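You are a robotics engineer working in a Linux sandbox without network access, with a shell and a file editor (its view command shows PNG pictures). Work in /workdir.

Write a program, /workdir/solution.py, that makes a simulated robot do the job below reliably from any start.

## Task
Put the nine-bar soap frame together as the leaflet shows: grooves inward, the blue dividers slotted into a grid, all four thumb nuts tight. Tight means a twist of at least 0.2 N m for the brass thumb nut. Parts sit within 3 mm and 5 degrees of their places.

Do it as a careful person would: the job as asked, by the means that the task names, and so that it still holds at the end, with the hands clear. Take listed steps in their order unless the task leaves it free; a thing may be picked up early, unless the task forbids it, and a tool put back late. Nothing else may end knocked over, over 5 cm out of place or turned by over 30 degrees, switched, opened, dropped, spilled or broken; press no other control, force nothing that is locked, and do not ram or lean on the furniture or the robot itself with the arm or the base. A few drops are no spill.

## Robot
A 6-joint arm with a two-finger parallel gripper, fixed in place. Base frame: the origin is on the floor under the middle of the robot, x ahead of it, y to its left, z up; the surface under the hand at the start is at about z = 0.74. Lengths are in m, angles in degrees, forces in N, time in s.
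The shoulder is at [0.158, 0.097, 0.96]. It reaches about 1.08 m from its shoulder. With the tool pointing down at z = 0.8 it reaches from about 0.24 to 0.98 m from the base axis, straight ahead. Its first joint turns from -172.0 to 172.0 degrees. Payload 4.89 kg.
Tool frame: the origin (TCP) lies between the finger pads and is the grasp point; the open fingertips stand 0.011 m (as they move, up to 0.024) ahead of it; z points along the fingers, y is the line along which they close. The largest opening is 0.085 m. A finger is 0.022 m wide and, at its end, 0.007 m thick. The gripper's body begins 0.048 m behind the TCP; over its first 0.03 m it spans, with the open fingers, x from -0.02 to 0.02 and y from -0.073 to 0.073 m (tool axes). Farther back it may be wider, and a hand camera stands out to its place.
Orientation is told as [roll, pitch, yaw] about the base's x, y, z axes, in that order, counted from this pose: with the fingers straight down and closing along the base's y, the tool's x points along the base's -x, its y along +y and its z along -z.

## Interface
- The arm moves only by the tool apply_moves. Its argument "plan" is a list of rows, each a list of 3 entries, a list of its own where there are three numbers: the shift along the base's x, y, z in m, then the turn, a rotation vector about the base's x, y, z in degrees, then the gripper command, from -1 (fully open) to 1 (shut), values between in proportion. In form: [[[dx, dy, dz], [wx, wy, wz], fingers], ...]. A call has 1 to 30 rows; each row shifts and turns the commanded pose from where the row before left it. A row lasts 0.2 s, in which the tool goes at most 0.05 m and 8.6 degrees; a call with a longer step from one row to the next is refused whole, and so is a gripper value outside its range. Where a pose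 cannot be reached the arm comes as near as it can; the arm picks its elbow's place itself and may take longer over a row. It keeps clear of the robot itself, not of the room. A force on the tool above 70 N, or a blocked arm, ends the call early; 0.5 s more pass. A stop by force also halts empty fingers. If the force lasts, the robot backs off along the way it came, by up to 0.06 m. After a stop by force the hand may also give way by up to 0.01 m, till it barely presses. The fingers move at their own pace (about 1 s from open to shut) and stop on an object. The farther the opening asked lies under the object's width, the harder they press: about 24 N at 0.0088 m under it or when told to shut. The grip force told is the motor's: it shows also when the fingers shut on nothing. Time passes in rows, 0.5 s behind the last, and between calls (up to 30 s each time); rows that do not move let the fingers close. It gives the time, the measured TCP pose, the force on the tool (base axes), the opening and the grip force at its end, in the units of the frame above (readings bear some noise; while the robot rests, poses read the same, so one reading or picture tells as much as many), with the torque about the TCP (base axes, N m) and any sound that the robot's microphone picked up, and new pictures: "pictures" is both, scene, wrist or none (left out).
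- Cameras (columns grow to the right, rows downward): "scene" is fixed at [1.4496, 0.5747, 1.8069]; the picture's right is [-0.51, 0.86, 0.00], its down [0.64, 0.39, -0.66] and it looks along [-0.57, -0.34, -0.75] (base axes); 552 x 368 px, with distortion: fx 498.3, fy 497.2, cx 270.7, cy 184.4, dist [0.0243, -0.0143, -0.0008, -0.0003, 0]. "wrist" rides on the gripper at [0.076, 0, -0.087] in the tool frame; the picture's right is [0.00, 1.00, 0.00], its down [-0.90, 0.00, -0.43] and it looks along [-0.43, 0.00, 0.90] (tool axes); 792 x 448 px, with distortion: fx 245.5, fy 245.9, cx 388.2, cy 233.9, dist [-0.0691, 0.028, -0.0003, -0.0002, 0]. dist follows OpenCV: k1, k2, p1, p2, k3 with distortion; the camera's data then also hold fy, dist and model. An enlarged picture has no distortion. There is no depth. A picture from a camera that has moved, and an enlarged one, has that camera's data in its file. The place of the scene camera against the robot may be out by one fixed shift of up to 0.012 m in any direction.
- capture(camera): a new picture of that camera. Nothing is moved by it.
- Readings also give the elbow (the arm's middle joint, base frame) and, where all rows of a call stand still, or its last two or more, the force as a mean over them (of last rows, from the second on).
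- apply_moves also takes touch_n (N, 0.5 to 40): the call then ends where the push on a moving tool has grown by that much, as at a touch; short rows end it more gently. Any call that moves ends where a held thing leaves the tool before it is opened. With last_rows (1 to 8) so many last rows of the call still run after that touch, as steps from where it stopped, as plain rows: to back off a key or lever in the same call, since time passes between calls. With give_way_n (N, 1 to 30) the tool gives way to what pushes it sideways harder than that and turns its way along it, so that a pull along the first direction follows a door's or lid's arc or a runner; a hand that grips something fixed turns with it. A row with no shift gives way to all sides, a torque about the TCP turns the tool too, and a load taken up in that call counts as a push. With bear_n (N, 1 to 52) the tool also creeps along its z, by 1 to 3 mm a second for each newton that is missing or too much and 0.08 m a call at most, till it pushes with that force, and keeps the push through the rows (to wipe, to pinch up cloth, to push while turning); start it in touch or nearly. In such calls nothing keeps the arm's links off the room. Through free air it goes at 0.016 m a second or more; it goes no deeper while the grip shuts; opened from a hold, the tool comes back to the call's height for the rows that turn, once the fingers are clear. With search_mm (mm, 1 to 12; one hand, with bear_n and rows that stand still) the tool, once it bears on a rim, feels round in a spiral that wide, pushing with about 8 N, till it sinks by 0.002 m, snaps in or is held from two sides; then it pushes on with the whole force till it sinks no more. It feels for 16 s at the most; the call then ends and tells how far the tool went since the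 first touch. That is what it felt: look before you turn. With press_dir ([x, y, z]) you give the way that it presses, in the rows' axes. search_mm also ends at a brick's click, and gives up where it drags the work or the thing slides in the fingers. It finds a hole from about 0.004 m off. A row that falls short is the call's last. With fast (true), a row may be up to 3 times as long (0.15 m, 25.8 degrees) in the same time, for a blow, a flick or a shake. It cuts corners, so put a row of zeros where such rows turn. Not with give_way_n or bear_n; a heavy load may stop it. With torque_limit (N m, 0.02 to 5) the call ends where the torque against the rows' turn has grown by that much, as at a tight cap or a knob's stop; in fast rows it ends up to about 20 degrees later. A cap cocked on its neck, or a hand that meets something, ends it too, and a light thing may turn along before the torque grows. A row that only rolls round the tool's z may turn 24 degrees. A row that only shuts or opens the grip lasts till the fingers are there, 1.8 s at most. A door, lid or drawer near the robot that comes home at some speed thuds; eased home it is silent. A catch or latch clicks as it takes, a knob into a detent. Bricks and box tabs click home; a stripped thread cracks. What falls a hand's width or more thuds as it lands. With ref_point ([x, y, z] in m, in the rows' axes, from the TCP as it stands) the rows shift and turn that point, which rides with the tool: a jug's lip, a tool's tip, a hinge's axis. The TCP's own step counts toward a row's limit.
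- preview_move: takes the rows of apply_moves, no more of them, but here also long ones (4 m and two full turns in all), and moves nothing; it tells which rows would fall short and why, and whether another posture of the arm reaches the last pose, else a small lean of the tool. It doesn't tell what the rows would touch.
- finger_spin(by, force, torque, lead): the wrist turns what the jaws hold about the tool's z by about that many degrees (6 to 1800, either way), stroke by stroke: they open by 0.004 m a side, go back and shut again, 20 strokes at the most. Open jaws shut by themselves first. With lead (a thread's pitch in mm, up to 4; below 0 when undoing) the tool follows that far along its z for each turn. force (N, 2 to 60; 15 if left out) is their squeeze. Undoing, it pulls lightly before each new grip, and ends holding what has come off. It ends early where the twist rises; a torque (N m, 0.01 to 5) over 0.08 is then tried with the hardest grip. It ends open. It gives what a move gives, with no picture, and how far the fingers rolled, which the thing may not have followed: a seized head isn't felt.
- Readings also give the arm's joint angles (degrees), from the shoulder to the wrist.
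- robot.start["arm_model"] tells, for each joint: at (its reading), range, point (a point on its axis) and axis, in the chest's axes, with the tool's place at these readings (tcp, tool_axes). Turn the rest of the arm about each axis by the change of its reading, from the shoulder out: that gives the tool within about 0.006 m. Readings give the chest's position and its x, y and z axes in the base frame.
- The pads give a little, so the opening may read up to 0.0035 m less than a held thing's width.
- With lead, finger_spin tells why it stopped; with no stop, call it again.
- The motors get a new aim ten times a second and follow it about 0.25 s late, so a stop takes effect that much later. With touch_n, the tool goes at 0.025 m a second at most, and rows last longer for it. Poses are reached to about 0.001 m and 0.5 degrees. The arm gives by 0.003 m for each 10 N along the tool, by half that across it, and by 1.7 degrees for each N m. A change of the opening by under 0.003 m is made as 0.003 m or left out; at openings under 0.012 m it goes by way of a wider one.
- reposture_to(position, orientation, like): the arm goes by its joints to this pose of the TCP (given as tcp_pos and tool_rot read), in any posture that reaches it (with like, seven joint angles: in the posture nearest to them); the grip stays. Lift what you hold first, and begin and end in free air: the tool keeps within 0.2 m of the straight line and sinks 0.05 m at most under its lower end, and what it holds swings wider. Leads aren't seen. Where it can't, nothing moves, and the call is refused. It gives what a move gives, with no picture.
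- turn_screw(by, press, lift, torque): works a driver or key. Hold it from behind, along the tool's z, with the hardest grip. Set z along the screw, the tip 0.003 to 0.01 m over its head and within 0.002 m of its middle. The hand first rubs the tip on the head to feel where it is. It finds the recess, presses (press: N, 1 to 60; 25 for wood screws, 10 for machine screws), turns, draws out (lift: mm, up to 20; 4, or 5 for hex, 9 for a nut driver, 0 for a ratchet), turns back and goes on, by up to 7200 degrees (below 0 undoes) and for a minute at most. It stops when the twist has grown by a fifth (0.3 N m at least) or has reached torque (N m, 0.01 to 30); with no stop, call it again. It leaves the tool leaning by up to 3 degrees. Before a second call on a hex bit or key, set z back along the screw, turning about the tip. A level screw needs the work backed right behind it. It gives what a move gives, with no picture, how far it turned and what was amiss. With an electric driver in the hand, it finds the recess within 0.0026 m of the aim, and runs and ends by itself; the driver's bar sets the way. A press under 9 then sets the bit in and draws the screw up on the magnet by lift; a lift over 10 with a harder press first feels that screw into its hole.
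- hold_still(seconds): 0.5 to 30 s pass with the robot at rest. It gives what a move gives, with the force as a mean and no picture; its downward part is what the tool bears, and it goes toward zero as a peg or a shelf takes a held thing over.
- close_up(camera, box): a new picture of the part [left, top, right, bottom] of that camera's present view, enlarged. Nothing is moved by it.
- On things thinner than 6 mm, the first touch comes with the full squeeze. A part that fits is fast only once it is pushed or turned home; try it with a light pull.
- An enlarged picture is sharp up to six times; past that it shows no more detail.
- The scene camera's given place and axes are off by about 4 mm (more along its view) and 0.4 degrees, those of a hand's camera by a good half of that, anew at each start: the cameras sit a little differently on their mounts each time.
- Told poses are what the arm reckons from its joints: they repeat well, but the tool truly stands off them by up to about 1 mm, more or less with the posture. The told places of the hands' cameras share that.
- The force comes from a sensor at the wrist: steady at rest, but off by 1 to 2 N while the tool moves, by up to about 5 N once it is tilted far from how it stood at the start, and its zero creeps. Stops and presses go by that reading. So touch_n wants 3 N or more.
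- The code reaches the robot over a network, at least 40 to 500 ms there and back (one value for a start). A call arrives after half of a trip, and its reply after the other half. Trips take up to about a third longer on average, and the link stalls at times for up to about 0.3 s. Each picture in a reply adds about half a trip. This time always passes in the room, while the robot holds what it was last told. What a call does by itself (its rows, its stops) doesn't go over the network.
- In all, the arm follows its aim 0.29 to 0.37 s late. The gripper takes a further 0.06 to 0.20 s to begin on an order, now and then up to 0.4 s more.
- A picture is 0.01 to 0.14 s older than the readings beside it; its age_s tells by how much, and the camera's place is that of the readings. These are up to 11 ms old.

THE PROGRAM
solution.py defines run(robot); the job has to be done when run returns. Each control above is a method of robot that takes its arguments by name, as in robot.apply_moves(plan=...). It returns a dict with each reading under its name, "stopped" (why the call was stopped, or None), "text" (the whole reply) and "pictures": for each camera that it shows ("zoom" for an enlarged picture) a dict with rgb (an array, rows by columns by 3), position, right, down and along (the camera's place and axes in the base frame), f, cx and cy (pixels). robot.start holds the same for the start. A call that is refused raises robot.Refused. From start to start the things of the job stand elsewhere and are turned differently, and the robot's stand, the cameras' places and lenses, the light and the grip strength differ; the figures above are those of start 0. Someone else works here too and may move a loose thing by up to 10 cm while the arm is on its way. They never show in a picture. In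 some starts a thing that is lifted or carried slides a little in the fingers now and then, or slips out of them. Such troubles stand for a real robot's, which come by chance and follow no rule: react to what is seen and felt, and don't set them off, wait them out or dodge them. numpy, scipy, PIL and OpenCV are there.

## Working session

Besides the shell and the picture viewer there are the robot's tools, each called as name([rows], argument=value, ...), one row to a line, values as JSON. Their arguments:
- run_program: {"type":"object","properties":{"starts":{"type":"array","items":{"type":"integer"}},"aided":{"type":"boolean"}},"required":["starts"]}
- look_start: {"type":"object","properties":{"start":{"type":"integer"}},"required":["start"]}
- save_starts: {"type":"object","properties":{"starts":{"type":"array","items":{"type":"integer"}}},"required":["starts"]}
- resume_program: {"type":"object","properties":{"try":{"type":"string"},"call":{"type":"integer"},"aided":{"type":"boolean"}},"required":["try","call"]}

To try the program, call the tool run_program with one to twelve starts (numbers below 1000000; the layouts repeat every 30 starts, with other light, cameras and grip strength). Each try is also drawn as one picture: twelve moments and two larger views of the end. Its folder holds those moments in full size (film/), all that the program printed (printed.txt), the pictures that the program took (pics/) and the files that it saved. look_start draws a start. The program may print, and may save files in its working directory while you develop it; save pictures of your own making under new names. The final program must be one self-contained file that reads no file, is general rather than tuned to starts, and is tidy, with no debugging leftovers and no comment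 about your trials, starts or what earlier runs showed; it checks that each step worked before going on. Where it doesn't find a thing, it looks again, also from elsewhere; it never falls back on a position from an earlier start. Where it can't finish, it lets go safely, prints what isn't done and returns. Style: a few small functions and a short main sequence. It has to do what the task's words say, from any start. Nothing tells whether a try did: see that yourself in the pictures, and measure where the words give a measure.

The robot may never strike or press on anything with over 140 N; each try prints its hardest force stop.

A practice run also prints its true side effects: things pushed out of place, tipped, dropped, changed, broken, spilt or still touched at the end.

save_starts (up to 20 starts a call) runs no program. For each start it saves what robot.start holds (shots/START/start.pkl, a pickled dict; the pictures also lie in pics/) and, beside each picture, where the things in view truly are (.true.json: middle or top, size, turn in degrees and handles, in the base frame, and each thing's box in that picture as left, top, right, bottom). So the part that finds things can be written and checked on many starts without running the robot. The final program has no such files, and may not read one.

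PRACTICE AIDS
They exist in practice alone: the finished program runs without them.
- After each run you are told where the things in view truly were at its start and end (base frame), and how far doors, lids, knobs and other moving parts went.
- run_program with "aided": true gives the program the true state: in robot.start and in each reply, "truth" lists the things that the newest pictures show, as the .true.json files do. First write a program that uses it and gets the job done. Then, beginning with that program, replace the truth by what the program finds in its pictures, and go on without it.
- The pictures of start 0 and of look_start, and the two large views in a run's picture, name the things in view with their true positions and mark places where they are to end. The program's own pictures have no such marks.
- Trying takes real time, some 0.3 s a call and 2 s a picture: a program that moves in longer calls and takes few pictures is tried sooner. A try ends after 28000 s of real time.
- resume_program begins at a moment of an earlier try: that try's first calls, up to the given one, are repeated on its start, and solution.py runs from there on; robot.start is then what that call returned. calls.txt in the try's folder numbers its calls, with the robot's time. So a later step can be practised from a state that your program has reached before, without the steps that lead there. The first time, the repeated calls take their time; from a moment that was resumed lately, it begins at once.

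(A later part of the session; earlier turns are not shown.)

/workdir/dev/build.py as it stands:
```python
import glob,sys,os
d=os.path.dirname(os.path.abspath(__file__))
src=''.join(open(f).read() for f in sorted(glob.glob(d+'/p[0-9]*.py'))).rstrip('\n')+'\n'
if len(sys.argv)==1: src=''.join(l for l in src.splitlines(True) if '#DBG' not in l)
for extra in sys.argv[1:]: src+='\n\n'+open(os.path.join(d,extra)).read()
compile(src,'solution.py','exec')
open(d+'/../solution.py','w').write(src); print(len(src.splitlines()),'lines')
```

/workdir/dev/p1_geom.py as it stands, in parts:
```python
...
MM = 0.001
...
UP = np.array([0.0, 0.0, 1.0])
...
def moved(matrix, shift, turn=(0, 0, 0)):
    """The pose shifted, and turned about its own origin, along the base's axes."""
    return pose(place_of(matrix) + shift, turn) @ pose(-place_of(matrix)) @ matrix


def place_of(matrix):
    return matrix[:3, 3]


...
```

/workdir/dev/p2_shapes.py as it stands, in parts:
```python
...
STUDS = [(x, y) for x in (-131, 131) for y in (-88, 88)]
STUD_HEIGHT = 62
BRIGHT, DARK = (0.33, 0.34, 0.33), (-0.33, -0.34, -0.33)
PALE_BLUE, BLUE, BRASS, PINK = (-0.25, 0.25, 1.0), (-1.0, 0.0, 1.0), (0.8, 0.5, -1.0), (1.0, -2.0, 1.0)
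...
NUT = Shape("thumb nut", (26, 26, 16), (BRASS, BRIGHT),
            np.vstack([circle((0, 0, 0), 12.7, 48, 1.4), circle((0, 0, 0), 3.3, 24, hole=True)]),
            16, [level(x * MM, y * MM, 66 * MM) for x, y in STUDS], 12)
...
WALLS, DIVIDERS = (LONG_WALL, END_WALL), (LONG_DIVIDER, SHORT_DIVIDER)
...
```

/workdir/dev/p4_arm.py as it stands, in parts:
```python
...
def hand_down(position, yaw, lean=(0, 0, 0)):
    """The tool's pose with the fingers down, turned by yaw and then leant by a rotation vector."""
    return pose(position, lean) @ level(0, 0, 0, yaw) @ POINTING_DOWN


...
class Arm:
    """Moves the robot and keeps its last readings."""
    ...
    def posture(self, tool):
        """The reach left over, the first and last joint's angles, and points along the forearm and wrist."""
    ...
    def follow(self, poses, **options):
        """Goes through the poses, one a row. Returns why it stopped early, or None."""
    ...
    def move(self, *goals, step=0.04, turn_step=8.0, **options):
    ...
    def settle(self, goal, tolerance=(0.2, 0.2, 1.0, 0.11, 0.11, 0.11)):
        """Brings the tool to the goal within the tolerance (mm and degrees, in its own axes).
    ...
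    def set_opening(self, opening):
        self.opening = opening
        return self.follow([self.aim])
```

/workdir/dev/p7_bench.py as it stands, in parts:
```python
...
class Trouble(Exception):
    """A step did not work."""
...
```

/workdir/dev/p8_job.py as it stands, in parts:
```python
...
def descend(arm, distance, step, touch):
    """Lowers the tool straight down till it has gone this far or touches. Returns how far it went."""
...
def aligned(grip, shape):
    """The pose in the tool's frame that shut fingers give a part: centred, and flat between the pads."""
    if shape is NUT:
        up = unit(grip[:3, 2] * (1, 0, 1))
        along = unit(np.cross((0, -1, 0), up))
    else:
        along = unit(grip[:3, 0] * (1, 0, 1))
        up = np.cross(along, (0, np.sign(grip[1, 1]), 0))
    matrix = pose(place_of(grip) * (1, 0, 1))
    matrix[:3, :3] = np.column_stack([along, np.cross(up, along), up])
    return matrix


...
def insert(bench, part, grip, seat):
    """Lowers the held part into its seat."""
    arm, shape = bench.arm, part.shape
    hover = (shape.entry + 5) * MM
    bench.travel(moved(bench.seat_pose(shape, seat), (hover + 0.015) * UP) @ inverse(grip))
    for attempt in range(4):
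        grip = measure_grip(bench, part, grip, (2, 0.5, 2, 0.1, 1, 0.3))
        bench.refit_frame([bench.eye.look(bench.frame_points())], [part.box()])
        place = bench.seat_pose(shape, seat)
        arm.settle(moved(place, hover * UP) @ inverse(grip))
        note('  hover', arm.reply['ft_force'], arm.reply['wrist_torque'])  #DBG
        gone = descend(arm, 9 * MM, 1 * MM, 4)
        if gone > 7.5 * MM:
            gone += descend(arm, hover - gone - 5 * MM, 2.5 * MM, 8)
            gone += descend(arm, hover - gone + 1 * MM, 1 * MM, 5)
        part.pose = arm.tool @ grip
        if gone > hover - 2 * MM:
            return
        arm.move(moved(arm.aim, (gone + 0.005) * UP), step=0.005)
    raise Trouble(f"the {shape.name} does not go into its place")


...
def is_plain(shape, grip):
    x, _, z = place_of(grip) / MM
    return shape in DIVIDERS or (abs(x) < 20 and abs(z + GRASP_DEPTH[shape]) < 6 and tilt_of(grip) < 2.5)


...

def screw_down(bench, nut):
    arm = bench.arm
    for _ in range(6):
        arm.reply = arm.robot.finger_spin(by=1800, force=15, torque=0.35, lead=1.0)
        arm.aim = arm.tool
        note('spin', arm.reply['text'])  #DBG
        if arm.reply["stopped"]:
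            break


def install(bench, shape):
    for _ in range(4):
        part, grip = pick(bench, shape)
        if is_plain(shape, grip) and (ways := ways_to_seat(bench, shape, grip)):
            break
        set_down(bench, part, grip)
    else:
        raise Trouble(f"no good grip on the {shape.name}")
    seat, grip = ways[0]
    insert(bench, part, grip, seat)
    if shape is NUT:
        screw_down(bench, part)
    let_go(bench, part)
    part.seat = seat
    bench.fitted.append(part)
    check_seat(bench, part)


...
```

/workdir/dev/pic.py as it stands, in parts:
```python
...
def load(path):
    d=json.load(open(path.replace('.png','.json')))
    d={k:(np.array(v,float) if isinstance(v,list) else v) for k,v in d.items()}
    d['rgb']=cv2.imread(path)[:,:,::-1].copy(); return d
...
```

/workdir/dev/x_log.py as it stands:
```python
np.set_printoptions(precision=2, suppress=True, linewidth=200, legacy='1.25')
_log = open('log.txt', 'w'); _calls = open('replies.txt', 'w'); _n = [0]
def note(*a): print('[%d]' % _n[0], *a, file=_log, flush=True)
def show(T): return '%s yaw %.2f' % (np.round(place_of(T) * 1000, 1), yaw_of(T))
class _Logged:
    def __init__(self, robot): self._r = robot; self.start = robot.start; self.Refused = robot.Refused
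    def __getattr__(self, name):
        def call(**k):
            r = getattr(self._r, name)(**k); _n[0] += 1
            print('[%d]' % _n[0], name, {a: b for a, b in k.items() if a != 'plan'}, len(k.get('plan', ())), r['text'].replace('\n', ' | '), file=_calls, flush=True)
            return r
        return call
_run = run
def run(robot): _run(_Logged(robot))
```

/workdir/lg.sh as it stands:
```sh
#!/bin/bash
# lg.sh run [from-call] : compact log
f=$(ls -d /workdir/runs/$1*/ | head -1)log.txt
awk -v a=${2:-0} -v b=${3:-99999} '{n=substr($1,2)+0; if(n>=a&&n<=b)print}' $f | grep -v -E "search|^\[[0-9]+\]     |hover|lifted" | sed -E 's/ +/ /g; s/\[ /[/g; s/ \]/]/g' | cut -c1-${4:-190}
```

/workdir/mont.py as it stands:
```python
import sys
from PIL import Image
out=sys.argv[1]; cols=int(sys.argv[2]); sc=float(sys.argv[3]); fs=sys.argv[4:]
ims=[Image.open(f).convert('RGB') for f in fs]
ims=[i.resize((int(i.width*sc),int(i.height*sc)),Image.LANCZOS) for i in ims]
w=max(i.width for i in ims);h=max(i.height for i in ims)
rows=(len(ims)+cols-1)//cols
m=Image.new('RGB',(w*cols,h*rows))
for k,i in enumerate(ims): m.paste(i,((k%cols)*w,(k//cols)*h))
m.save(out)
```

```bash
cd /workdir; cat > dev/x_q.py <<'E'
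def run(robot):
    robot=_Logged(robot)
    arm=Arm.__new__(Arm); arm.robot=robot; arm.reply=robot.start; arm.shoulder=np.array([.06,0,.96]); arm.aim=arm.tool; arm.opening=0.039
    def nut():
        r=robot.capture(camera='wrist')
        for t in r['truth'] if isinstance(r['truth'],list) else r['truth']['things']:
            if 'nut' in str(t.get('name',t)) and t['middle'][2]>.8: return t
    def tq(): return round(float(np.mean([robot.hold_still(seconds=.5)['wrist_torque'][2] for _ in range(6)])),3)
    print(nut())
    def ang():
        t=nut(); return t and [v for k,v in t.items() if 'turn' in k or 'yaw' in k]
    arm.move(moved(arm.aim,(0,0,-.002)))
    print('zero',tq())
    arm.set_opening(0)
    out=[(tq(),ang())]
    for k in range(12):
        arm.follow([moved(arm.aim,(0,0,0),(0,0,4.0))]*3)
        out.append((round(arm.reply['tool_rot'][2],1),tq(),ang()))
    print('undo',out); out=[]
    for k in range(18):
        arm.follow([moved(arm.aim,(0,0,0),(0,0,-4.0))]*3)
        out.append((round(arm.reply['tool_rot'][2],1),tq(),ang()))
    print('do',out)
    for T in (.35,.5,.7):
        r=robot.finger_spin(by=200, force=15, torque=T, lead=1.0)
        print(T,r['stopped'],r['fingers rolled'],r['strokes'],ang(),r['text'].split('strokes')[-1])
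E
cd dev; python3 build.py x_log.py x_q.py
```

```text
1128 lines
```

resume_program(try="016_start19", call=275, aided=true)

```text
start 19: the program crashed; ended at 722 s after 1 calls; force stops 0; side effects: none; picture: runs/018_start19/film.png
truly, at the start (base frame, m): frame base middle [0.646, 0.278, 0.779], turned -45.0 degrees; long wall middle [0.518, 0.419, 0.765], turned -138.0 degrees; end wall middle [0.627, 0.571, 0.765], turned 129.0 degrees; long divider strip middle [0.754, 0.08, 0.78], turned 48.0 degrees; short divider strip middle [0.804, 0.035, 0.78], turned 48.0 degrees; long wall middle [0.451, 0.439, 0.765], turned -131.0 degrees; end wall middle [0.755, 0.402, 0.765], turned 112.0 degrees; long divider strip middle [0.779, 0.057, 0.78], turned 48.0 degrees; short divider strip middle [0.829, 0.013, 0.78], turned 48.0 degrees; brass thumb nut middle [0.426, 0.558, 0.748], turned 115.0 degrees; brass thumb nut middle [0.465, 0.27, 0.748], turned 160.0 degrees; brass thumb nut middle [0.586, 0.127, 0.748], turned -153.0 degrees; brass thumb nut middle [0.639, 0.056, 0.748], turned -47.0 degrees
truly, at the end (base frame, m): frame base middle [0.645, 0.277, 0.779], turned -45.0 degrees; long wall middle [0.582, 0.215, 0.781], turned -45.0 degrees; end wall middle [0.565, 0.357, 0.781], turned -135.0 degrees; long divider strip middle [0.626, 0.258, 0.788], turned -45.0 degrees; short divider strip middle [0.669, 0.252, 0.788], turned 45.0 degrees; long wall middle [0.707, 0.339, 0.781], turned 135.0 degrees; end wall middle [0.723, 0.196, 0.781], turned 45.0 degrees; long divider strip middle [0.663, 0.295, 0.788], turned -45.0 degrees; short divider strip middle [0.62, 0.302, 0.788], turned 45.0 degrees; brass thumb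 nut middle [0.465, 0.27, 0.748], turned 160.0 degrees; brass thumb nut middle [0.674, 0.122, 0.814], turned 143.0 degrees; brass thumb nut middle [0.639, 0.056, 0.748], turned -47.0 degrees; divider holder middle [0.79, 0.048, 0.752], turned -42.0 degrees
Traceback (most recent call last):
  File "solution.py", line 1111, in run
    print(nut())
          ~~~^^
  File "solution.py", line 1109, in nut
    if 'nut' in str(t.get('name',t)) and t['middle'][2]>.8: return t
                                         ~^^^^^^^^^^
KeyError: 'middle'
```

```bash
cd /workdir; cat truthlib.py; python3 -c "
import json,glob
f=sorted(glob.glob('shots/19/pics/*wrist*.true.json')+glob.glob('shots/19/pics/*scene*.true.json'))[0]
d=json.load(open(f)); print(type(d)); print([t for t in (d if isinstance(d,list) else d['things']) if 'nut' in str(t)][:1])"
```

```text
import json,pickle,numpy as np
def things(s):
    th={}
    for cam in ('scene','wrist'):
        for t in json.load(open(f'/workdir/shots/{s}/pics/000_{cam}.true.json'))['things']:
            th[(t['name'],tuple(t['centre']))]=t
    return list(th.values())
def start(s): return pickle.load(open(f'/workdir/shots/{s}/start.pkl','rb'))
<class 'dict'>
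[{'name': 'brass thumb nut', 'centre': [0.426, 0.558, 0.748], 'size': [0.026, 0.026, 0.016], 'yaw': 115.0, 'tilt': 0, 'foot_top_z': [0.74, 0.756], 'box': [290, 117, 298, 125]}]
```

```bash
cd /workdir; sed -i "s/t\['middle'\]/t['centre']/" dev/x_q.py; cd dev; python3 build.py x_log.py x_q.py
```

```text
1128 lines
```

resume_program(try="016_start19", call=275, aided=true)

```text
start 19: the program ran to its end; ended at 1044 s after 262 calls; force stops 0; side effects: none; picture: runs/019_start19/film.png
truly, at the start (base frame, m): frame base middle [0.646, 0.278, 0.779], turned -45.0 degrees; long wall middle [0.518, 0.419, 0.765], turned -138.0 degrees; end wall middle [0.627, 0.571, 0.765], turned 129.0 degrees; long divider strip middle [0.754, 0.08, 0.78], turned 48.0 degrees; short divider strip middle [0.804, 0.035, 0.78], turned 48.0 degrees; long wall middle [0.451, 0.439, 0.765], turned -131.0 degrees; end wall middle [0.755, 0.402, 0.765], turned 112.0 degrees; long divider strip middle [0.779, 0.057, 0.78], turned 48.0 degrees; short divider strip middle [0.829, 0.013, 0.78], turned 48.0 degrees; brass thumb nut middle [0.426, 0.558, 0.748], turned 115.0 degrees; brass thumb nut middle [0.465, 0.27, 0.748], turned 160.0 degrees; brass thumb nut middle [0.586, 0.127, 0.748], turned -153.0 degrees; brass thumb nut middle [0.639, 0.056, 0.748], turned -47.0 degrees
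truly, at the end (base frame, m): frame base middle [0.645, 0.277, 0.779], turned -45.0 degrees; long wall middle [0.582, 0.215, 0.781], turned -45.0 degrees; end wall middle [0.565, 0.357, 0.781], turned -135.0 degrees; long divider strip middle [0.626, 0.258, 0.788], turned -45.0 degrees; short divider strip middle [0.669, 0.252, 0.788], turned 45.0 degrees; long wall middle [0.707, 0.339, 0.781], turned 135.0 degrees; end wall middle [0.723, 0.196, 0.781], turned 45.0 degrees; long divider strip middle [0.663, 0.295, 0.788], turned -46.0 degrees; short divider strip middle [0.62, 0.302, 0.788], turned 45.0 degrees; brass thumb nut middle [0.465, 0.27, 0.748], turned 160.0 degrees; brass thumb nut middle [0.674, 0.122, 0.814], turned 139.0 degrees; brass thumb nut middle [0.639, 0.056, 0.748], turned -47.0 degrees; divider holder middle [0.79, 0.048, 0.752], turned -42.0 degrees
{'name': 'brass thumb nut', 'centre': [0.674, 0.122, 0.814], 'size': [0.026, 0.026, 0.016], 'yaw': 143.0, 'tilt': 0, 'foot_top_z': [0.806, 0.822]}
zero -0.03
undo [(0.007, [143.0]), (10.4, -0.077, [144.0]), (14.4, -0.062, [148.0]), (18.5, -0.055, [152.0]), (22.8, -0.023, [156.0]), (26.7, -0.04, [160.0]), (30.7, -0.022, [164.0]), (34.9, -0.032, [169.0]), (38.7, -0.027, [172.0]), (43.0, -0.005, [177.0]), (46.7, -0.038, [-180.0]), (51.0, -0.027, [-175.0]), (54.7, -0.005, [-172.0])]
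do [(51.1, -0.008, [-175.0]), (47.2, 0.02, [-179.0]), (43.0, 0.02, [177.0]), (39.1, 0.033, [173.0]), (35.1, 0.025, [169.0]), (31.0, -0.012, [165.0]), (27.3, -0.015, [161.0]), (23.2, 0.01, [158.0]), (19.2, 0.08, [154.0]), (15.2, 0.085, [151.0]), (11.2, 0.092, [148.0]), (7.5, 0.115, [145.0]), (3.6, 0.183, [142.0]), (-0.4, 0.142, [142.0]), (-4.6, 0.058, [141.0]), (-8.8, 0.002, [141.0]), (-13.1, -0.032, [141.0]), (-16.7, -0.077, [141.0])]
0.35 the twist at the wrist rose to the torque asked for 0.0 2 [141.0] : 2
stopped: the twist at the wrist rose to the torque asked for
0.5 None 200.0 3 [140.0] : 3
0.7 None 200.0 3 [139.0] : 3
```

```bash
cd /workdir
cd dev; python3 - <<'E'
import re
p='p8_job.py'; s=open(p).read()
s=s.replace('''    hover = (shape.entry + 5) * MM
''','''    hover = (shape.entry + 5) * MM
    depth = hover - (THREAD * MM if shape is NUT else 0)
''')
s=s.replace('''            gone += descend(arm, hover - gone - 5 * MM, 2.5 * MM, 8)
            gone += descend(arm, hover - gone + 1 * MM, 1 * MM, 5)
''','''            if shape is not NUT:
                gone += descend(arm, depth - gone - 5 * MM, 2.5 * MM, 8)
            gone += descend(arm, depth - gone + 1 * MM, 1 * MM, 5)
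''').replace("if gone > hover - 2 * MM:","if gone > depth - 2 * MM:")
a=s.index('def screw_down'); b=s.index('def install')
s=s[:a]+'''def screw_down(bench, place):
    """Runs the nut that stands on this place's stud down its thread, till it is tight."""
    arm = bench.arm
    for turns in range(6):
        swing = arm.posture(hand_down(place_of(place), 0)).swing
        goal = hand_down(place_of(place) + (17 if turns == 0 else 14) * MM * UP, swing + 75)
        arm.move(goal)
        arm.settle(goal, (0.4, 0.4, 1.0, 0.3, 0.3, 5))
        if arm.spin(1800, 0.3):
            arm.spin(60, 0.4)
            return
    raise Trouble("a thumb nut does not get tight")


'''+s[b:]
s=s.replace('''    if shape is NUT:
        screw_down(bench, part)
''','''    if shape is NUT:
        bench.arm.set_opening(0.04)
        screw_down(bench, bench.base.pose @ seat)
''')
s=s.replace("return shape in DIVIDERS or (abs(x)","return shape not in WALLS or (abs(x)")
open(p,'w').write(s)
p='p4_arm.py'; s=open(p).read()
s=s.replace('''        return self.follow([self.aim])
''','''        return self.follow([self.aim])

    def spin(self, degrees, torque):
        """Screws on what stands between the fingers. Tells whether the twist rose to the torque."""
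        self.reply = self.robot.finger_spin(by=degrees, force=15, torque=torque, lead=PITCH)
        self.aim, self.opening = self.tool, self.width
        note('spin', degrees, torque, self.reply['fingers rolled'], self.reply['strokes'], self.reply['stopped'], self.reply['tcp_pos'], self.reply['tool_rot'], self.width)  #DBG
        return "torque" in (self.reply["stopped"] or "")
''')
open(p,'w').write(s)
p='p2_shapes.py'; s=open(p).read()
s=s.replace("STUD_HEIGHT = 62\n","STUD_HEIGHT, THREAD, PITCH = 62, 6.5, 1.0\n")
open(p,'w').write(s)
E
python3 build.py x_log.py
```

```text
1114 lines
```

run_program(starts=[0,3,2,16])

```text
start 0: the program ran to its end; ended at 563 s after 271 calls; force stops 0; side effects: bm cross1 is still touched; picture: runs/020_start0/film.png
truly, at the start (base frame, m): frame base middle [0.694, 0.068, 0.779], turned 177.0 degrees; long wall middle [0.903, 0.129, 0.765], turned 93.0 degrees; end wall middle [0.893, -0.103, 0.765], turned 176.0 degrees; long divider strip middle [0.485, 0.083, 0.78], turned -94.0 degrees; short divider strip middle [0.418, 0.088, 0.78], turned -94.0 degrees; long wall middle [1.004, 0.155, 0.765], turned 68.0 degrees; end wall middle [0.422, -0.074, 0.765], turned 11.0 degrees; long divider strip middle [0.451, 0.086, 0.78], turned -94.0 degrees; short divider strip middle [0.384, 0.091, 0.78], turned -94.0 degrees; brass thumb nut middle [0.743, 0.214, 0.748], turned -160.0 degrees; brass thumb nut middle [0.446, 0.251, 0.748], turned 159.0 degrees; brass thumb nut middle [0.576, 0.263, 0.748], turned 24.0 degrees; brass thumb nut middle [0.509, 0.245, 0.748], turned 71.0 degrees; leaflet middle [0.652, -0.242, 0.873], turned -179.0 degrees; divider holder middle [0.434, 0.087, 0.752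], turned 176.0 degrees
truly, at the end (base frame, m): frame base middle [0.694, 0.068, 0.779], turned 177.0 degrees; long wall middle [0.69, -0.019, 0.781], turned -3.0 degrees; end wall middle [0.582, 0.076, 0.781], turned -93.0 degrees; long divider strip middle [0.696, 0.095, 0.788], turned 177.0 degrees; short divider strip middle [0.418, 0.088, 0.78], turned -94.0 degrees; long wall middle [0.699, 0.157, 0.781], turned 177.0 degrees; end wall middle [0.807, 0.062, 0.781], turned 87.0 degrees; long divider strip middle [0.693, 0.043, 0.788], turned -3.0 degrees; short divider strip middle [0.659, 0.071, 0.856], turned 87.0 degrees; brass thumb nut middle [0.743, 0.214, 0.748], turned -160.0 degrees; brass thumb nut middle [0.446, 0.251, 0.748], turned 159.0 degrees; brass thumb nut middle [0.576, 0.263, 0.748], turned 24.0 degrees; brass thumb nut middle [0.509, 0.245, 0.748], turned 71.0 degrees; divider holder middle [0.435, 0.087, 0.752], turned 176.0 degrees; leaflet middle [0.652, -0.242, 0.873], turned -179.0 degrees
Not done: the short divider does not go into its place

start 3: the program ran to its end; ended at 83 s after 49 calls; force stops 0; side effects: none; picture: runs/020_start3/film.png
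truly, at the start (base frame, m): frame base middle [0.74, 0.047, 0.779], turned 180.0 degrees; long wall middle [1.104, 0.024, 0.765], turned -92.0 degrees; end wall middle [0.765, -0.116, 0.765], turned -8.0 degrees; long divider strip middle [0.55, 0.111, 0.78], turned -96.0 degrees; short divider strip middle [0.483, 0.117, 0.78], turned -96.0 degrees; long wall middle [1.042, 0.036, 0.765], turned 82.0 degrees; end wall middle [0.515, -0.101, 0.765], turned 4.0 degrees; long divider strip middle [0.516, 0.114, 0.78], turned -96.0 degrees; short divider strip middle [0.449, 0.121, 0.78], turned -96.0 degrees; brass thumb nut middle [0.967, 0.051, 0.748], turned 167.0 degrees; brass thumb nut middle [0.833, 0.196, 0.748], turned -23.0 degrees; brass thumb nut middle [0.929, 0.203, 0.748], turned -33.0 degrees; brass thumb nut middle [0.924, -0.065, 0.748], turned 41.0 degrees; leaflet middle [0.78, -0.319, 0.873], turned 176.0 degrees
truly, at the end (base frame, m): frame base middle [0.74, 0.047, 0.779], turned 180.0 degrees; long wall middle [1.104, 0.024, 0.765], turned -92.0 degrees; end wall middle [0.765, -0.116, 0.765], turned -8.0 degrees; long divider strip middle [0.55, 0.111, 0.78], turned -96.0 degrees; short divider strip middle [0.483, 0.117, 0.78], turned -96.0 degrees; long wall middle [1.042, 0.036, 0.765], turned 82.0 degrees; end wall middle [0.515, -0.101, 0.765], turned 4.0 degrees; long divider strip middle [0.516, 0.114, 0.78], turned -96.0 degrees; short divider strip middle [0.449, 0.121, 0.78], turned -96.0 degrees; brass thumb nut middle [0.967, 0.051, 0.748], turned 167.0 degrees; brass thumb nut middle [0.833, 0.196, 0.748], turned -23.0 degrees; brass thumb nut middle [0.929, 0.203, 0.748], turned -33.0 degrees; brass thumb nut middle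 [0.924, -0.065, 0.748], turned 41.0 degrees; divider holder middle [0.499, 0.116, 0.752], turned 174.0 degrees; leaflet middle [0.78, -0.319, 0.873], turned 176.0 degrees
Not done: the hand's camera could not be calibrated on the base

start 2: the program ran to its end; ended at 77 s after 49 calls; force stops 0; side effects: none; picture: runs/020_start2/film.png
truly, at the start (base frame, m): frame base middle [0.728, 0.042, 0.779], turned 180.0 degrees; long wall middle [0.95, 0.072, 0.765], turned 87.0 degrees; end wall middle [1.072, -0.086, 0.765], turned 79.0 degrees; long divider strip middle [0.53, 0.037, 0.78], turned -90.0 degrees; short divider strip middle [0.463, 0.037, 0.78], turned -90.0 degrees; long wall middle [1.01, 0.04, 0.765], turned 90.0 degrees; end wall middle [0.609, -0.106, 0.765], turned 175.0 degrees; long divider strip middle [0.496, 0.037, 0.78], turned -90.0 degrees; short divider strip middle [0.429, 0.037, 0.78], turned -90.0 degrees; brass thumb nut middle [0.777, -0.102, 0.748], turned 120.0 degrees; brass thumb nut middle [0.836, 0.205, 0.748], turned -143.0 degrees; brass thumb nut middle [0.542, 0.216, 0.748], turned -71.0 degrees; brass thumb nut middle [0.727, 0.204, 0.748], turned 82.0 degrees; leaflet middle [0.724, -0.26, 0.873], turned -176.0 degrees; divider holder middle [0.479, 0.037, 0.752], turned -180.0 degrees
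truly, at the end (base frame, m): frame base middle [0.728, 0.042, 0.779], turned 180.0 degrees; long wall middle [0.95, 0.072, 0.765], turned 87.0 degrees; end wall middle [1.072, -0.086, 0.765], turned 79.0 degrees; long divider strip middle [0.53, 0.037, 0.78], turned -90.0 degrees; short divider strip middle [0.463, 0.037, 0.78], turned -90.0 degrees; long wall middle [1.01, 0.04, 0.765], turned 90.0 degrees; end wall middle [0.609, -0.106, 0.765], turned 175.0 degrees; long divider strip middle [0.496, 0.037, 0.78], turned -90.0 degrees; short divider strip middle [0.429, 0.037, 0.78], turned -90.0 degrees; brass thumb nut middle [0.777, -0.102, 0.748], turned 120.0 degrees; brass thumb nut middle [0.836, 0.205, 0.748], turned -143.0 degrees; brass thumb nut middle [0.542, 0.216, 0.748], turned -71.0 degrees; brass thumb nut middle [0.727, 0.204, 0.748], turned 82.0 degrees; leaflet middle [0.724, -0.26, 0.873], turned -176.0 degrees; divider holder middle [0.479, 0.037, 0.752], turned -180.0 degrees
Not done: the hand's camera could not be calibrated on the base

start 16: the program ran to its end; ended at 434 s after 223 calls; force stops 0; side effects: bm strip1 is still touched; picture: runs/020_start16/film.png
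truly, at the start (base frame, m): frame base middle [0.501, -0.441, 0.779], turned -138.0 degrees; long wall middle [0.655, -0.262, 0.765], turned 148.0 degrees; end wall middle [0.671, -0.474, 0.765], turned 37.0 degrees; long divider strip middle [0.342, -0.543, 0.78], turned -48.0 degrees; short divider strip middle [0.292, -0.588, 0.78], turned -48.0 degrees; long wall middle [0.73, -0.154, 0.765], turned -46.0 degrees; end wall middle [0.518, -0.643, 0.765], turned -120.0 degrees; long divider strip middle [0.316, -0.566, 0.78], turned -48.0 degrees; short divider strip middle [0.267, -0.61, 0.78], turned -48.0 degrees; brass thumb nut middle [0.676, -0.174, 0.748], turned 115.0 degrees; brass thumb nut middle [0.464, -0.23, 0.748], turned 129.0 degrees; brass thumb nut middle [0.226, -0.455, 0.748], turned -91.0 degrees; brass thumb nut middle [0.176, -0.527, 0.748], turned -53.0 degrees; rose clay soap bar middle [0.699, -0.022, 0.77], turned -134.0 degrees; rose clay soap bar middle [0.743, -0.063, 0.77], turned -137.0 degrees
truly, at the end (base frame, m): frame base middle [0.501, -0.441, 0.779], turned -138.0 degrees; long wall middle [0.559, -0.507, 0.781], turned 42.0 degrees; end wall middle [0.584, -0.365, 0.781], turned 132.0 degrees; long divider strip middle [0.342, -0.543, 0.78], turned -48.0 degrees; short divider strip middle [0.292, -0.588, 0.78], turned -48.0 degrees; long wall middle [0.441, -0.376, 0.781], turned -138.0 degrees; end wall middle [0.416, -0.517, 0.781], turned -48.0 degrees; long divider strip middle [0.482, -0.422, 0.857], turned -138.0 degrees; short divider strip middle [0.267, -0.61, 0.78], turned -48.0 degrees; brass thumb nut middle [0.676, -0.174, 0.748], turned 115.0 degrees; brass thumb nut middle [0.464, -0.23, 0.748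], turned 129.0 degrees; brass thumb nut middle [0.226, -0.455, 0.748], turned -91.0 degrees; brass thumb nut middle [0.176, -0.527, 0.748], turned -53.0 degrees; divider holder middle [0.304, -0.577, 0.752], turned -138.0 degrees; leaflet middle [0.66, -0.74, 0.873], turned -139.0 degrees; rose clay soap bar middle [0.827, -0.149, 0.77], turned -133.0 degrees
Not done: the long divider does not go into its place
```

```bash
cd /workdir; ./lg.sh 020_start3; ./lg.sh 020_start2; ./lg.sh 020_start0 0 400 170
```

```text
[16] calibrated [0.7348484848484849, 0.4794520547945205, 0.696969696969697] [739.5 47.7 756.] yaw 0.17 [0.21 -0.23 2.8 -0.23 -0.1 -0.11]
[32] calibrated [0.75, 0.4520547945205479, 0.6893939393939394] [739.6 47.8 756.] yaw 0.12 [0.32 -0.24 2.81 -0.22 -0.13 -0.06]
[48] calibrated [0.7196969696969697, 0.4594594594594595, 0.696969696969697] [739.5 47.7 756.] yaw 0.21 [0.3 -0.11 2.87 -0.19 -0.1 -0.14]
[16] calibrated [0.7348484848484849, 0.3972602739726027, 0.6287878787878788] [728.3 42. 756.] yaw 0.36 [-0.21 -1.28 -3.74 -0.11 0.01 -0.15]
[32] calibrated [0.7424242424242424, 0.3424657534246575, 0.6439393939393939] [728.2 42.1 756.] yaw 0.50 [-0.21 -1.28 -3.78 -0.11 0.05 -0.28]
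[48] calibrated [0.7121212121212122, 0.3561643835616438, 0.6363636363636364] [728.4 42. 756.] yaw 0.61 [-0.28 -1.45 -3.78 -0.14 0.09 -0.39]
[16] calibrated [0.9015151515151515, 0.8904109589041096, 0.7727272727272727] [693.4 68.8 756.] yaw 176.78 [-2.75 -3.01 -0.04 -0.26 0.04 0.03]
[16] leaflet [(0.85, '[646. -244.2 740.] yaw -179.22'), (0.5, '[576. 293.9 740.] yaw -8.22')]
[18] relocate long wall 0.94 [902.8 128.9 790.] yaw 92.93 [0.01 -0.11 0. -0. -0. 0.22]
[18] take long wall (0, 0, 0, 0) room 50 cost 0
[21] settle 1 [0.45 0.11 0.1 -0.1 -0.1 -0.17]
[23] closed 0.02 24.0 [0.2, 0.0, 0.7] [0.01, -0.08, 0.03]
[25] grip 1.0 [-0.79 0.29 0.35 0.07 -0.31 -0.11] now [0.3 0.29 -10.65] width 20.0
[27] grip 0.97 [-0.02 -0.02 0.08 0.05 0.03 0.01] now [0.32 0.27 -10.72] width 20.0
[28] frame 0.98 [0.08 -0.19 0.01 0. 0. 0.02]
[30] settle 1 [-0.18 -0.13 0.08 -0.02 0.03 -0.1]
[31] descend 9.1 of 9.0 None [-1.0, 0.1, -2.0] [0.0, -0.13, 0.01] [-0.45 -0.26 9.1 -0. -0. 0.]
[32] descend 52.6 of 52.9 None [-0.1, 0.7, -1.9] [-0.08, 0.02, 0.01] [0.15 0.68 52.6 0. -0.1 0.]
[33] descend 4.9 of 6.3 None [0.0, 0.2, 1.5] [0.06, -0.02, 0.0] [-0.22 -0.18 4.9 -0. -0.1 0.]
[39] frame 0.92 [-0.07 0.02 -0.1 0. 0.01 -0.01]
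[39] check long wall 0.92 [0.51 0.09 0.05 -0.04 -0.07 0.11]
[41] relocate long wall 0.57 [1004.4 155.3 790.] yaw 67.79 [0.57 -0.45 0. -0. -0. 0.12]
[47] relocate long wall 0.81 [1004.2 155.2 790.] yaw 67.60 [0.22 0.3 0. -0. 0. -0.12]
[47] take long wall (0, 0, -12, 0) room 19 cost 12
[49] settle 0 [0.08 -0.02 -0.17 -0.1 -0.1 0.02]
[51] closed 0.02 23.5 [0.1, -0.3, 2.8] [0.18, 0.04, 0.03]
[53] grip 1.0 [-0.65 0.17 2.2 0.06 -0.32 -0.04] now [0.38 0.17 -8.4] width 20.0
[55] descend 11.9 of 24.0 stopped in row 15: [0.7, -0.3, -2.1] [0.04, 0.08, 0.01] [-0.34 0. 11.9 -0. -0.1 -0.]
[59] relocate long wall 0.95 [694.7 68.7 805.9] yaw -22.93 [1.28 0.18 0. -0. 0. 0.28]
[59] take long wall (180, 0, 0, 0) room 17 cost 0
[64] settle 3 [-0.31 -0.03 0.01 0.3 0.09 -0.13]
[66] closed 0.02 23.5 [-0.6, 0.2, 0.9] [-0.11, -0.22, -0.03]
[68] grip 1.0 [0.68 0.14 -0.11 -0.17 0.07 -0.12] now [0.81 -0.14 -9.89] width 20.0
[70] grip 1.0 [-0. -0. -0.23 -0.1 0.01 0.03] now [0.8 -0.14 -9.67] width 20.0
[71] frame 0.84 [-0.04 -0.22 0.47 0.01 0. -0.02]
[77] settle 5 [-0.11 0.08 0.39 -0.08 0.04 0.06]
[78] descend 8.7 of 9.0 None [0.1, 0.0, -2.0] [-0.06, 0.02, 0.04] [-0.04 0.13 8.7 0. 0. -0.]
[79] descend 53.0 of 53.3 None [-0.7, -0.3, -1.6] [0.02, -0.09, 0.03] [-0.58 0.2 53. 0. 0. -0.]
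[80] descend 5.4 of 6.3 stopped in row 9: [-0.3, -0.3, -1.6] [0.04, -0.08, 0.01] [0.17 -0.09 5.4 -0. -0.1 0.]
[86] frame 0.78 [0.03 0.04 0.19 0.01 0. -0.01]
[86] check long wall 0.82 [-0.52 -0.29 0.11 0.05 0.32 -0.02]
[88] relocate end wall 1.0 [892.5 -103.3 790.] yaw 176.06 [-1.34 0.39 -0. -0. -0. 0.]
[88] take end wall (0, 0, 0, 0) room 16 cost 0
[90] settle 0 [0.35 0.07 -0. 0.1 -0.1 0.06]
[92] closed 0.0147 24.0 [-0.1, 0.3, 0.9] [-0.04, -0.01, 0.0]
[94] grip 1.0 [-0.18 0.1 -0.21 0.18 -0.47 -0.04] now [-0.39 0.1 -9.89] width 14.7
[96] grip 0.77 [0.17 -0. -6.13 0.15 -0.55 -0.02] now [-0.6 0.11 -3.77] width 14.7
[97] frame 0.72 [-0.2 -0.3 -0.81 0.01 -0.01 -0.]
[105] settle 7 [-0.21 0.17 0.29 0.08 0.09 0.07]
[106] descend 8.9 of 9.0 None [-0.7, 0.4, -0.5] [-0.06, -0.09, 0.01] [-0.06 -0.04 8.9 0. 0. 0.]
[107] descend 41.4 of 41.1 None [-0.6, 0.3, -1.0] [-0.07, -0.07, 0.01] [-0.69 0.89 41.39 0. 0. 0.]
[108] descend 2.7 of 5.7 stopped in row 6: [0.2, 0.2, 0.7] [-0.07, 0.01, 0.02] [0.04 -0.19 2.7 -0.1 -0.4 0.]
[114] frame 0.79 [0.05 0.28 0.11 0.01 -0.02 -0.01]
[114] check end wall 0.99 [-0.63 0.62 -0.25 -0.2 -0.12 0.05]
[116] relocate end wall 1.0 [421.7 -73.3 790.] yaw 10.85 [-0.32 -0.53 -0. -0. -0. 0.02]
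[116] take end wall (0, 0, 0, 0) room 9 cost 1
[121] settle 3 [0.07 -0.1 -0.2 -0.1 0.3 -0.15]
[123] closed 0.0147 23.9 [-0.7, 0.2, 1.0] [-0.02, -0.05, 0.0]
[125] grip 0.93 [-0.16 0.16 -0.06 0.09 -0.74 -0.14] now [0.3 0.16 -9.44] width 14.7
[127] grip 1.0 [0.27 0.07 -0.31 0.05 0.45 0.06] now [0.02 0.23 -9.13] width 14.7
[128] frame 0.73 [-0.09 0.32 0.56 -0.02 -0. -0.02]
[141] settle 12 [0.01 0.03 -0.06 0.06 0.02 0.11]
[142] descend 8.5 of 9.0 None [-0.6, 0.1, 0.0] [-0.01, -0.07, -0.04] [-0.29 -0.06 8.5 -0.1 0. -0.]
[143] descend 41.9 of 41.5 None [-0.5, 0.4, -0.7] [-0.06, -0.07, 0.0] [-0.35 -0.23 41.9 0.1 -0. 0.]
[144] descend 4.8 of 5.6 None [-0.3, 0.4, 0.1] [0.0, -0.05, -0.01] [0.05 0.11 4.8 0. -0.1 0.]
[150] frame 0.83 [0.04 -0.13 0.02 -0. -0.02 -0.03]
[150] check end wall 0.88 [-0.06 -0.54 0.56 -0.23 -0.13 0.38]
[152] relocate long divider 1.0 [483.9 83.1 812.] yaw 85.92 [-0.87 0.16 0. 0. 0. -0.01]
[152] take long divider (0, -15, 0, 0) room 10 cost 4
[154] settle 0 [0.06 -0.1 0.2 0. 0.2 -0.18]
[156] closed 0.0027 18.5 [-1.0, 0.1, 0.7] [0.0, -0.15, 0.0]
[158] grip 1.0 [0.07 -0.03 -2.16 0.11 1.1 -0.07] now [-15.13 -0.03 -5.89] width 2.7
[160] grip 1.0 [0.07 -0.03 -0. -0.21 0.01 0.04] now [-15.06 0. -5.89] width 2.7
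[161] frame 0.92 [0.36 0.12 -0.35 0. 0.01 -0.11]
[166] settle 4 [-0.03 0.01 -0.73 -0.02 0.09 0.03]
[167] descend 9.5 of 9.0 None [-0.3, 0.4, 0.4] [-0.05, -0.03, 0.0] [-0.07 0.06 9.5 0.1 -0. -0.]
[168] descend 40.7 of 40.5 None [-0.6, -0.1, 0.3] [0.01, -0.07, 0.01] [0.68 0.48 40.69 -0. -0. 0.]
[169] descend 5.7 of 5.8 None [-0.1, 0.6, 0.1] [-0.1, 0.01, 0.0] [0.17 -0.07 5.7 -0. -0. 0.]
[175] frame 0.96 [-0.24 -0.15 -0.24 -0.01 0. 0.04]
[175] check long divider 0.97 [-1.39 -0.13 -0.05 0.03 0.16 -0.26]
[177] relocate long divider 1.0 [450.1 86. 812.] yaw 85.93 [-0.35 -0.21 0. 0. 0. -0.01]
[177] take long divider (180, -15, 0, 0) room 9 cost 4
[181] settle 2 [-0.06 -0.16 -0.5 -0.1 0.3 -0.17]
[183] closed 0.0027 18.8 [-0.8, 0.5, 0.6] [-0.06, -0.11, 0.0]
[185] grip 1.0 [0.46 0.08 -1.58 -0.09 -0.66 -0.07] now [-14.46 -0.08 -6.5] width 2.7
[187] grip 0.75 [0.71 0. -1.88 0.1 -0.28 -0.03] now [-15.15 -0.08 -4.61] width 2.7
[188] frame 0.95 [0.26 0.05 0.19 -0. 0. 0.01]
[195] settle 6 [0.08 0.24 -0.19 0.11 -0.02 0.02]
[196] descend 9.0 of 9.0 None [-0.6, -0.2, 0.5] [0.04, -0.08, 0.0] [-0.18 0.06 9. -0. 0. -0.]
[197] descend 40.8 of 41.0 None [-0.5, -0.2, 0.2] [0.04, -0.05, 0.01] [0.25 -0.2 40.8 -0. 0. -0.]
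[198] descend 4.9 of 6.2 None [-0.6, -0.4, 3.5] [0.02, -0.31, -0.01] [0.21 0.01 4.9 0. -0.5 0.]
[204] frame 0.84 [-0.03 -0.08 -0.2 -0.01 0.02 -0.]
[204] check long divider 0.88 [0.56 0.29 -0.13 -0.12 -0.31 -0.2]
[206] relocate short divider 0.78 [384.5 90.4 812.] yaw 85.95 [-0.65 -0.11 0. 0. -0. 0.01]
[206] take short divider (0, 0, 0, 0) room 10 cost 1
[210] settle 2 [-0.09 0.28 -0.4 0.1 0.3 -0.05]
[212] closed 0.0027 19.5 [-0.3, -0.5, 0.5] [0.09, -0.03, 0.01]
[214] grip 1.0 [-0.37 -0.1 1.83 0.08 0.83 0.06] now [0.04 -0.1 -9.53] width 2.7
[216] grip 1.0 [0.06 -0.03 -0.3 0.16 -0.09 -0.01] now [-0.02 -0.13 -9.23] width 2.7
[217] frame 0.84 [-0.31 -0.07 0.5 0. -0.01 0.08]
[232] settle 14 [0.22 -0.29 0.24 0.05 0.04 -0.09]
[233] descend 7.8 of 9.0 None [-0.3, 0.6, 0.5] [-0.07, -0.02, 0.0] [-0.05 -0.05 7.8 0. 0. -0.]
[234] descend 55.7 of 56.2 None [-0.8, 0.1, 3.5] [0.15, -0.11, 0.01] [0.12 0.91 55.7 -0.1 0.4 -0.]
[235] descend 0.2 of 6.5 stopped in row 5: [-1.3, 0.8, 1.5] [-0.12, -0.16, 0.02] [0.01 0.1 0.2 0.1 0.1 -0.]
[237] grip 1.0 [-0.03 -0.05 -0.09 0.11 -0.07 -0.07] now [0.01 -0.18 -9.13] width 2.7
[238] frame 0.7 [-0.08 -0.01 -0.24 0. -0.01 0.03]
[245] settle 6 [0.24 0.1 -0.1 0.05 -0.13 -0.07]
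[246] descend 9.4 of 9.0 None [-0.5, 0.7, 0.5] [-0.09, -0.06, 0.01] [0.27 -0.24 9.4 0. -0. 0.]
[247] descend 53.7 of 54.6 None [-0.5, 0.3, 1.2] [0.0, -0.08, 0.0] [-0.43 0.52 53.7 -0.1 0.1 -0.]
[248] descend 0.5 of 6.9 stopped in row 4: [-1.0, -0.2, 0.9] [0.04, -0.11, 0.0] [-0.08 0.41 0.5 -0. 0.4 -0.]
[250] grip 1.0 [0.02 0.04 -0.46 0.1 -0.19 0.01] now [-0.01 -0.13 -8.67] width 2.7
[251] frame 0.79 [0.23 -0.06 -0.07 0. -0.01 0.01]
[254] settle 2 [0.18 0.1 -0.3 0.05 -0.03 -0.08]
[255] descend 9.4 of 9.0 None [-0.7, 0.3, 0.0] [-0.02, -0.09, 0.0] [-0.07 -0.01 9.4 0. 0. -0.]
[256] descend 54.4 of 54.6 None [-1.0, 0.5, 0.5] [-0.05, -0.13, 0.01] [0.18 0.37 54.4 0. 0. -0.]
[257] descend 0.2 of 6.2 stopped in row 5: [-0.8, 0.4, 1.3] [0.02, -0.11, 0.02] [0.01 0.2 0.2 -0. 0.1 -0.]
[259] grip 1.0 [-0.02 0.01 -0.23 0.13 -0.15 -0.02] now [0.01 -0.13 -8.45] width 2.7
[260] frame 0.85 [0.22 -0.01 0.16 0.01 -0. 0.01]
[267] settle 6 [0.23 -0.15 0.68 0.02 -0.07 0.05]
[268] descend 8.8 of 9.0 None [-0.4, 0.3, 1.1] [-0.03, -0.06, 0.02] [-0.08 0.1 8.8 0. -0. 0.]
[269] descend 54.9 of 55.2 None [-0.4, 0.4, 0.3] [-0.03, -0.05, 0.01] [-0.37 1.2 54.89 0. 0.1 -0.]
[270] descend 0.0 of 6.3 stopped in row 4: [-0.4, 0.5, 0.8] [0.0, -0.06, 0.01] [0.1 -0.01 0. 0. 0. 0.]
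```

```bash
cd /workdir; ./lg.sh 020_start16 0 400 150 | grep -v -E "settle|closed" | tail -62; ls runs/020_start0/pics/*.png | tail -3; python3 mont.py pics/m.png 2 0.8 $(ls runs/020_start0/pics/*zoom.png | tail -2) $(ls runs/020_start16/pics/*zoom.png | tail -2)
```

```text
[41] check long wall 0.72 [0.05 0.11 0.11 -0.43 -0.04 -0.01]
[43] relocate long wall 1.0 [730. -153.4 790.] yaw -46.21 [-2.77 -0.78 0. -0. -0. 0.08]
[43] take long wall (0, 45, 0, -6) room 6 cost 18
[49] grip 1.0 [-0.27 0.13 -0.52 0.08 -0.05 -0.3] now [44.1 0.13 -13.14] width 19.9
[51] descend 12.5 of 24.0 stopped in row 17: [0.0, -0.4, -2.5] [-0.01, 0.03, 0.02] [1.79 0.5 12.38 -0.3 0.2 -0.]
[55] relocate long wall 1.0 [500.9 -440.7 806.2] yaw -118.65 [0.43 0.1 -0. -0. -0. -0.14]
[55] take long wall (0, 0, 0, 0) room 17 cost 0
[62] grip 1.0 [0.08 -0.22 -0.78 0.1 0.24 -0.34] now [0.04 -0.22 -9.45] width 19.9
[64] grip 1.0 [0.13 0.02 -0.21 0.15 0.04 -0.04] now [-0.09 -0.19 -9.23] width 19.9
[65] frame 0.95 [-1.55 0.54 -0.01 -0. 0. 0.15]
[71] descend 9.3 of 9.0 None [-0.2, -0.1, -2.5] [0.01, -0.03, 0.01] [0.02 0.25 9.3 0. 0. 0.]
[72] descend 52.4 of 52.7 None [-0.6, -0.2, -2.6] [0.02, -0.1, 0.01] [1.03 0.3 52.39 0. 0. 0.]
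[73] descend 6.0 of 6.3 None [-0.1, 0.1, -1.3] [0.07, -0.11, 0.01] [-0.37 0.04 6. -0. 0.2 -0.]
[79] frame 0.51 [-0.2 -0.06 0.17 -0.01 0. 0.]
[79] check long wall 0.49 [0.28 0.22 -0.96 0.34 -0.07 0.02]
[81] relocate end wall 1.0 [517.7 -642.3 790.] yaw -120.75 [-0.76 1.87 -0. -0. 0. -0.01]
[81] take end wall (0, 0, 0, 0) room 16 cost 0
[87] grip 0.95 [0.09 -0.01 -0.69 0.15 0.07 -0.23] now [-0.31 -0.01 -8.81] width 14.7
[89] grip 1.0 [0.07 -0.14 -0.14 0.05 0.11 -0.04] now [-0.38 -0.15 -8.67] width 14.7
[90] frame 0.65 [0.86 -0.93 0.09 0.01 0. -0.03]
[99] descend 9.0 of 9.0 None [-0.6, 0.1, -1.1] [0.0, -0.08, 0.02] [-0.12 0.16 9. 0. -0. -0.]
[100] descend 41.1 of 41.0 None [-0.2, 0.3, -0.8] [-0.03, -0.04, 0.01] [-0.37 -0.19 41.1 0. -0. -0.]
[101] descend 6.1 of 5.9 None [0.0, -0.2, -0.7] [0.03, -0.01, 0.01] [-0.13 0.02 6.1 0. -0. -0.]
[107] frame 0.85 [0.02 -0.11 0.24 0. -0.01 -0.01]
[107] check end wall 0.93 [0.52 -0.11 -0.37 0.06 -0.01 -0.24]
[109] relocate end wall 1.0 [670.9 -473.5 790.] yaw 36.11 [1.28 0.19 -0. -0. -0. -0.02]
[109] take end wall (0, 0, 12, 0) room 6 cost 17
[116] grip 1.0 [-0.21 0.09 0.02 -0.01 0.53 -0.45] now [0.23 0.09 -6.28] width 14.7
[118] descend 13.6 of 24.0 stopped in row 18: [0.2, -0.4, 0.3] [0.0, 0.03, 0.01] [0.21 0.11 13.6 -0.1 0.3 -0.1]
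[122] relocate end wall 0.81 [499.8 -441.6 806.7] yaw -118.25 [0.78 -0.74 -0. 0. -0. 0.15]
[122] take end wall (180, 0, 0, 0) room 16 cost 0
[129] grip 1.0 [-0.09 0.44 -1.8 0.02 -0.5 -0.31] now [-0.16 -0.44 -8.02] width 15.0
[131] grip 1.0 [-0.16 -0.04 -0.04 -0.04 0.07 -0.01] now [-0.32 -0.39 -7.98] width 14.7
[132] frame 0.75 [0.28 1.94 -0.52 0.01 -0. 0.03]
[144] descend 9.1 of 9.0 None [0.0, 0.1, -0.7] [-0.03, 0.02, 0.0] [-0.25 -0.04 9.1 0. -0. 0.]
[145] descend 40.9 of 40.9 None [-0.1, 0.0, -0.7] [0.01, -0.02, 0.01] [0.88 0.55 40.89 0. -0. 0.]
[146] descend 5.7 of 6.0 None [0.0, -0.3, -0.7] [0.03, 0.01, 0.0] [0.2 -0.14 5.7 0. -0. 0.]
[152] frame 0.85 [0. 0.09 -0.1 0.01 -0. -0.01]
[152] check end wall 0.88 [-0.16 -0.26 -0.31 0.01 0.06 0.11]
[154] relocate long divider 1.0 [316.1 -565.4 812.] yaw 131.51 [-2. 0.57 -0. -0. -0. 0.01]
[154] take long divider (180, -15, 0, 0) room 11 cost 4
[162] grip 1.0 [-0.13 0.28 -2.67 -0.09 -1.72 -0.27] now [-14.5 -0.28 -5.5] width 2.8
[164] grip 1.0 [0.05 -0.05 -0.13 0.17 0.14 0.01] now [-14.54 -0.33 -5.36] width 2.8
[165] frame 0.9 [-0.09 -0.81 0.55 0. 0.01 0.03]
[179] descend 9.0 of 9.0 None [0.0, -0.4, 0.2] [0.06, 0.0, 0.01] [0.4 -0.03 8.99 0. 0. 0.]
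[180] descend 25.2 of 41.0 stopped in row 13: [2.3, 1.2, 0.7] [0.0, 0.08, 0.04] [2.12 -0. 25.14 -0. -0.1 0.]
[181] descend 1.0 of 21.8 stopped in row 5: [2.5, 1.1, 0.5] [0.04, 0.07, 0.04] [0.04 0.01 1. -0. -0. -0.1]
[183] grip 0.5 [-0.35 -0.19 0.27 0.16 0.09 0.02] now [-14.2 -0.53 -5.64] width 2.8
[184] frame 0.87 [-0.47 0.23 -0.19 0. -0. -0.06]
[190] descend 9.1 of 9.0 None [-0.2, 0.3, 0.2] [-0.05, -0.03, 0.01] [0.47 0.18 9.09 -0. 0. 0.]
[191] descend 28.7 of 40.9 stopped in row 15: [0.0, -0.4, 0.5] [0.03, 0.04, -0.01] [0.74 0.59 28.69 -0. -0.3 0.]
[192] descend 0.0 of 18.2 stopped in row 4: [-0.1, -0.5, 0.1] [0.1, -0.04, 0.0] [0.07 0.07 -0. -0. -0. -0.]
[194] grip 0.5 [-0.32 0.02 -0.76 0.19 -0.31 -0.01] now [-13.85 -0.5 -4.89] width 2.8
[195] frame 0.92 [0.01 -0.21 0.13 0. -0.01 0.02]
[201] descend 9.0 of 9.0 None [0.5, -0.2, 0.0] [0.04, 0.07, 0.0] [0.14 0.4 9. -0. -0. 0.]
[202] descend 29.8 of 41.0 stopped in row 15: [-0.1, -0.3, 1.0] [-0.05, 0.09, -0.01] [0.9 0.65 29.78 -0. -0.3 0.]
[203] descend 0.1 of 17.2 stopped in row 4: [0.2, 0.1, 0.5] [-0.03, 0.02, -0.01] [0.14 -0.15 0.1 -0.2 -0. 0.]
[205] grip 0.5 [0.02 -0.01 -0.35 0.11 -0.22 0.01] now [-13.86 -0.51 -4.55] width 2.8
[206] frame 0.92 [0.06 0.09 0.11 0. -0. -0.]
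[220] descend 8.9 of 9.0 None [0.1, -0.5, 0.3] [0.06, 0.02, 0.01] [0.11 0.41 8.9 0. -0. -0.]
[221] descend 30.6 of 41.1 stopped in row 16: [0.2, -0.4, 0.4] [0.06, 0.01, 0.0] [1.31 0.61 30.57 -0.2 -0.4 0.]
[222] descend 0.0 of 16.5 stopped in row 3: [0.3, 0.3, 0.5] [-0.03, 0.06, -0.01] [-0.14 0.01 0. -0.2 0.1 -0.]
runs/020_start0/pics/288_zoom.png
runs/020_start0/pics/297_zoom.png
runs/020_start0/pics/298_zoom.png
```

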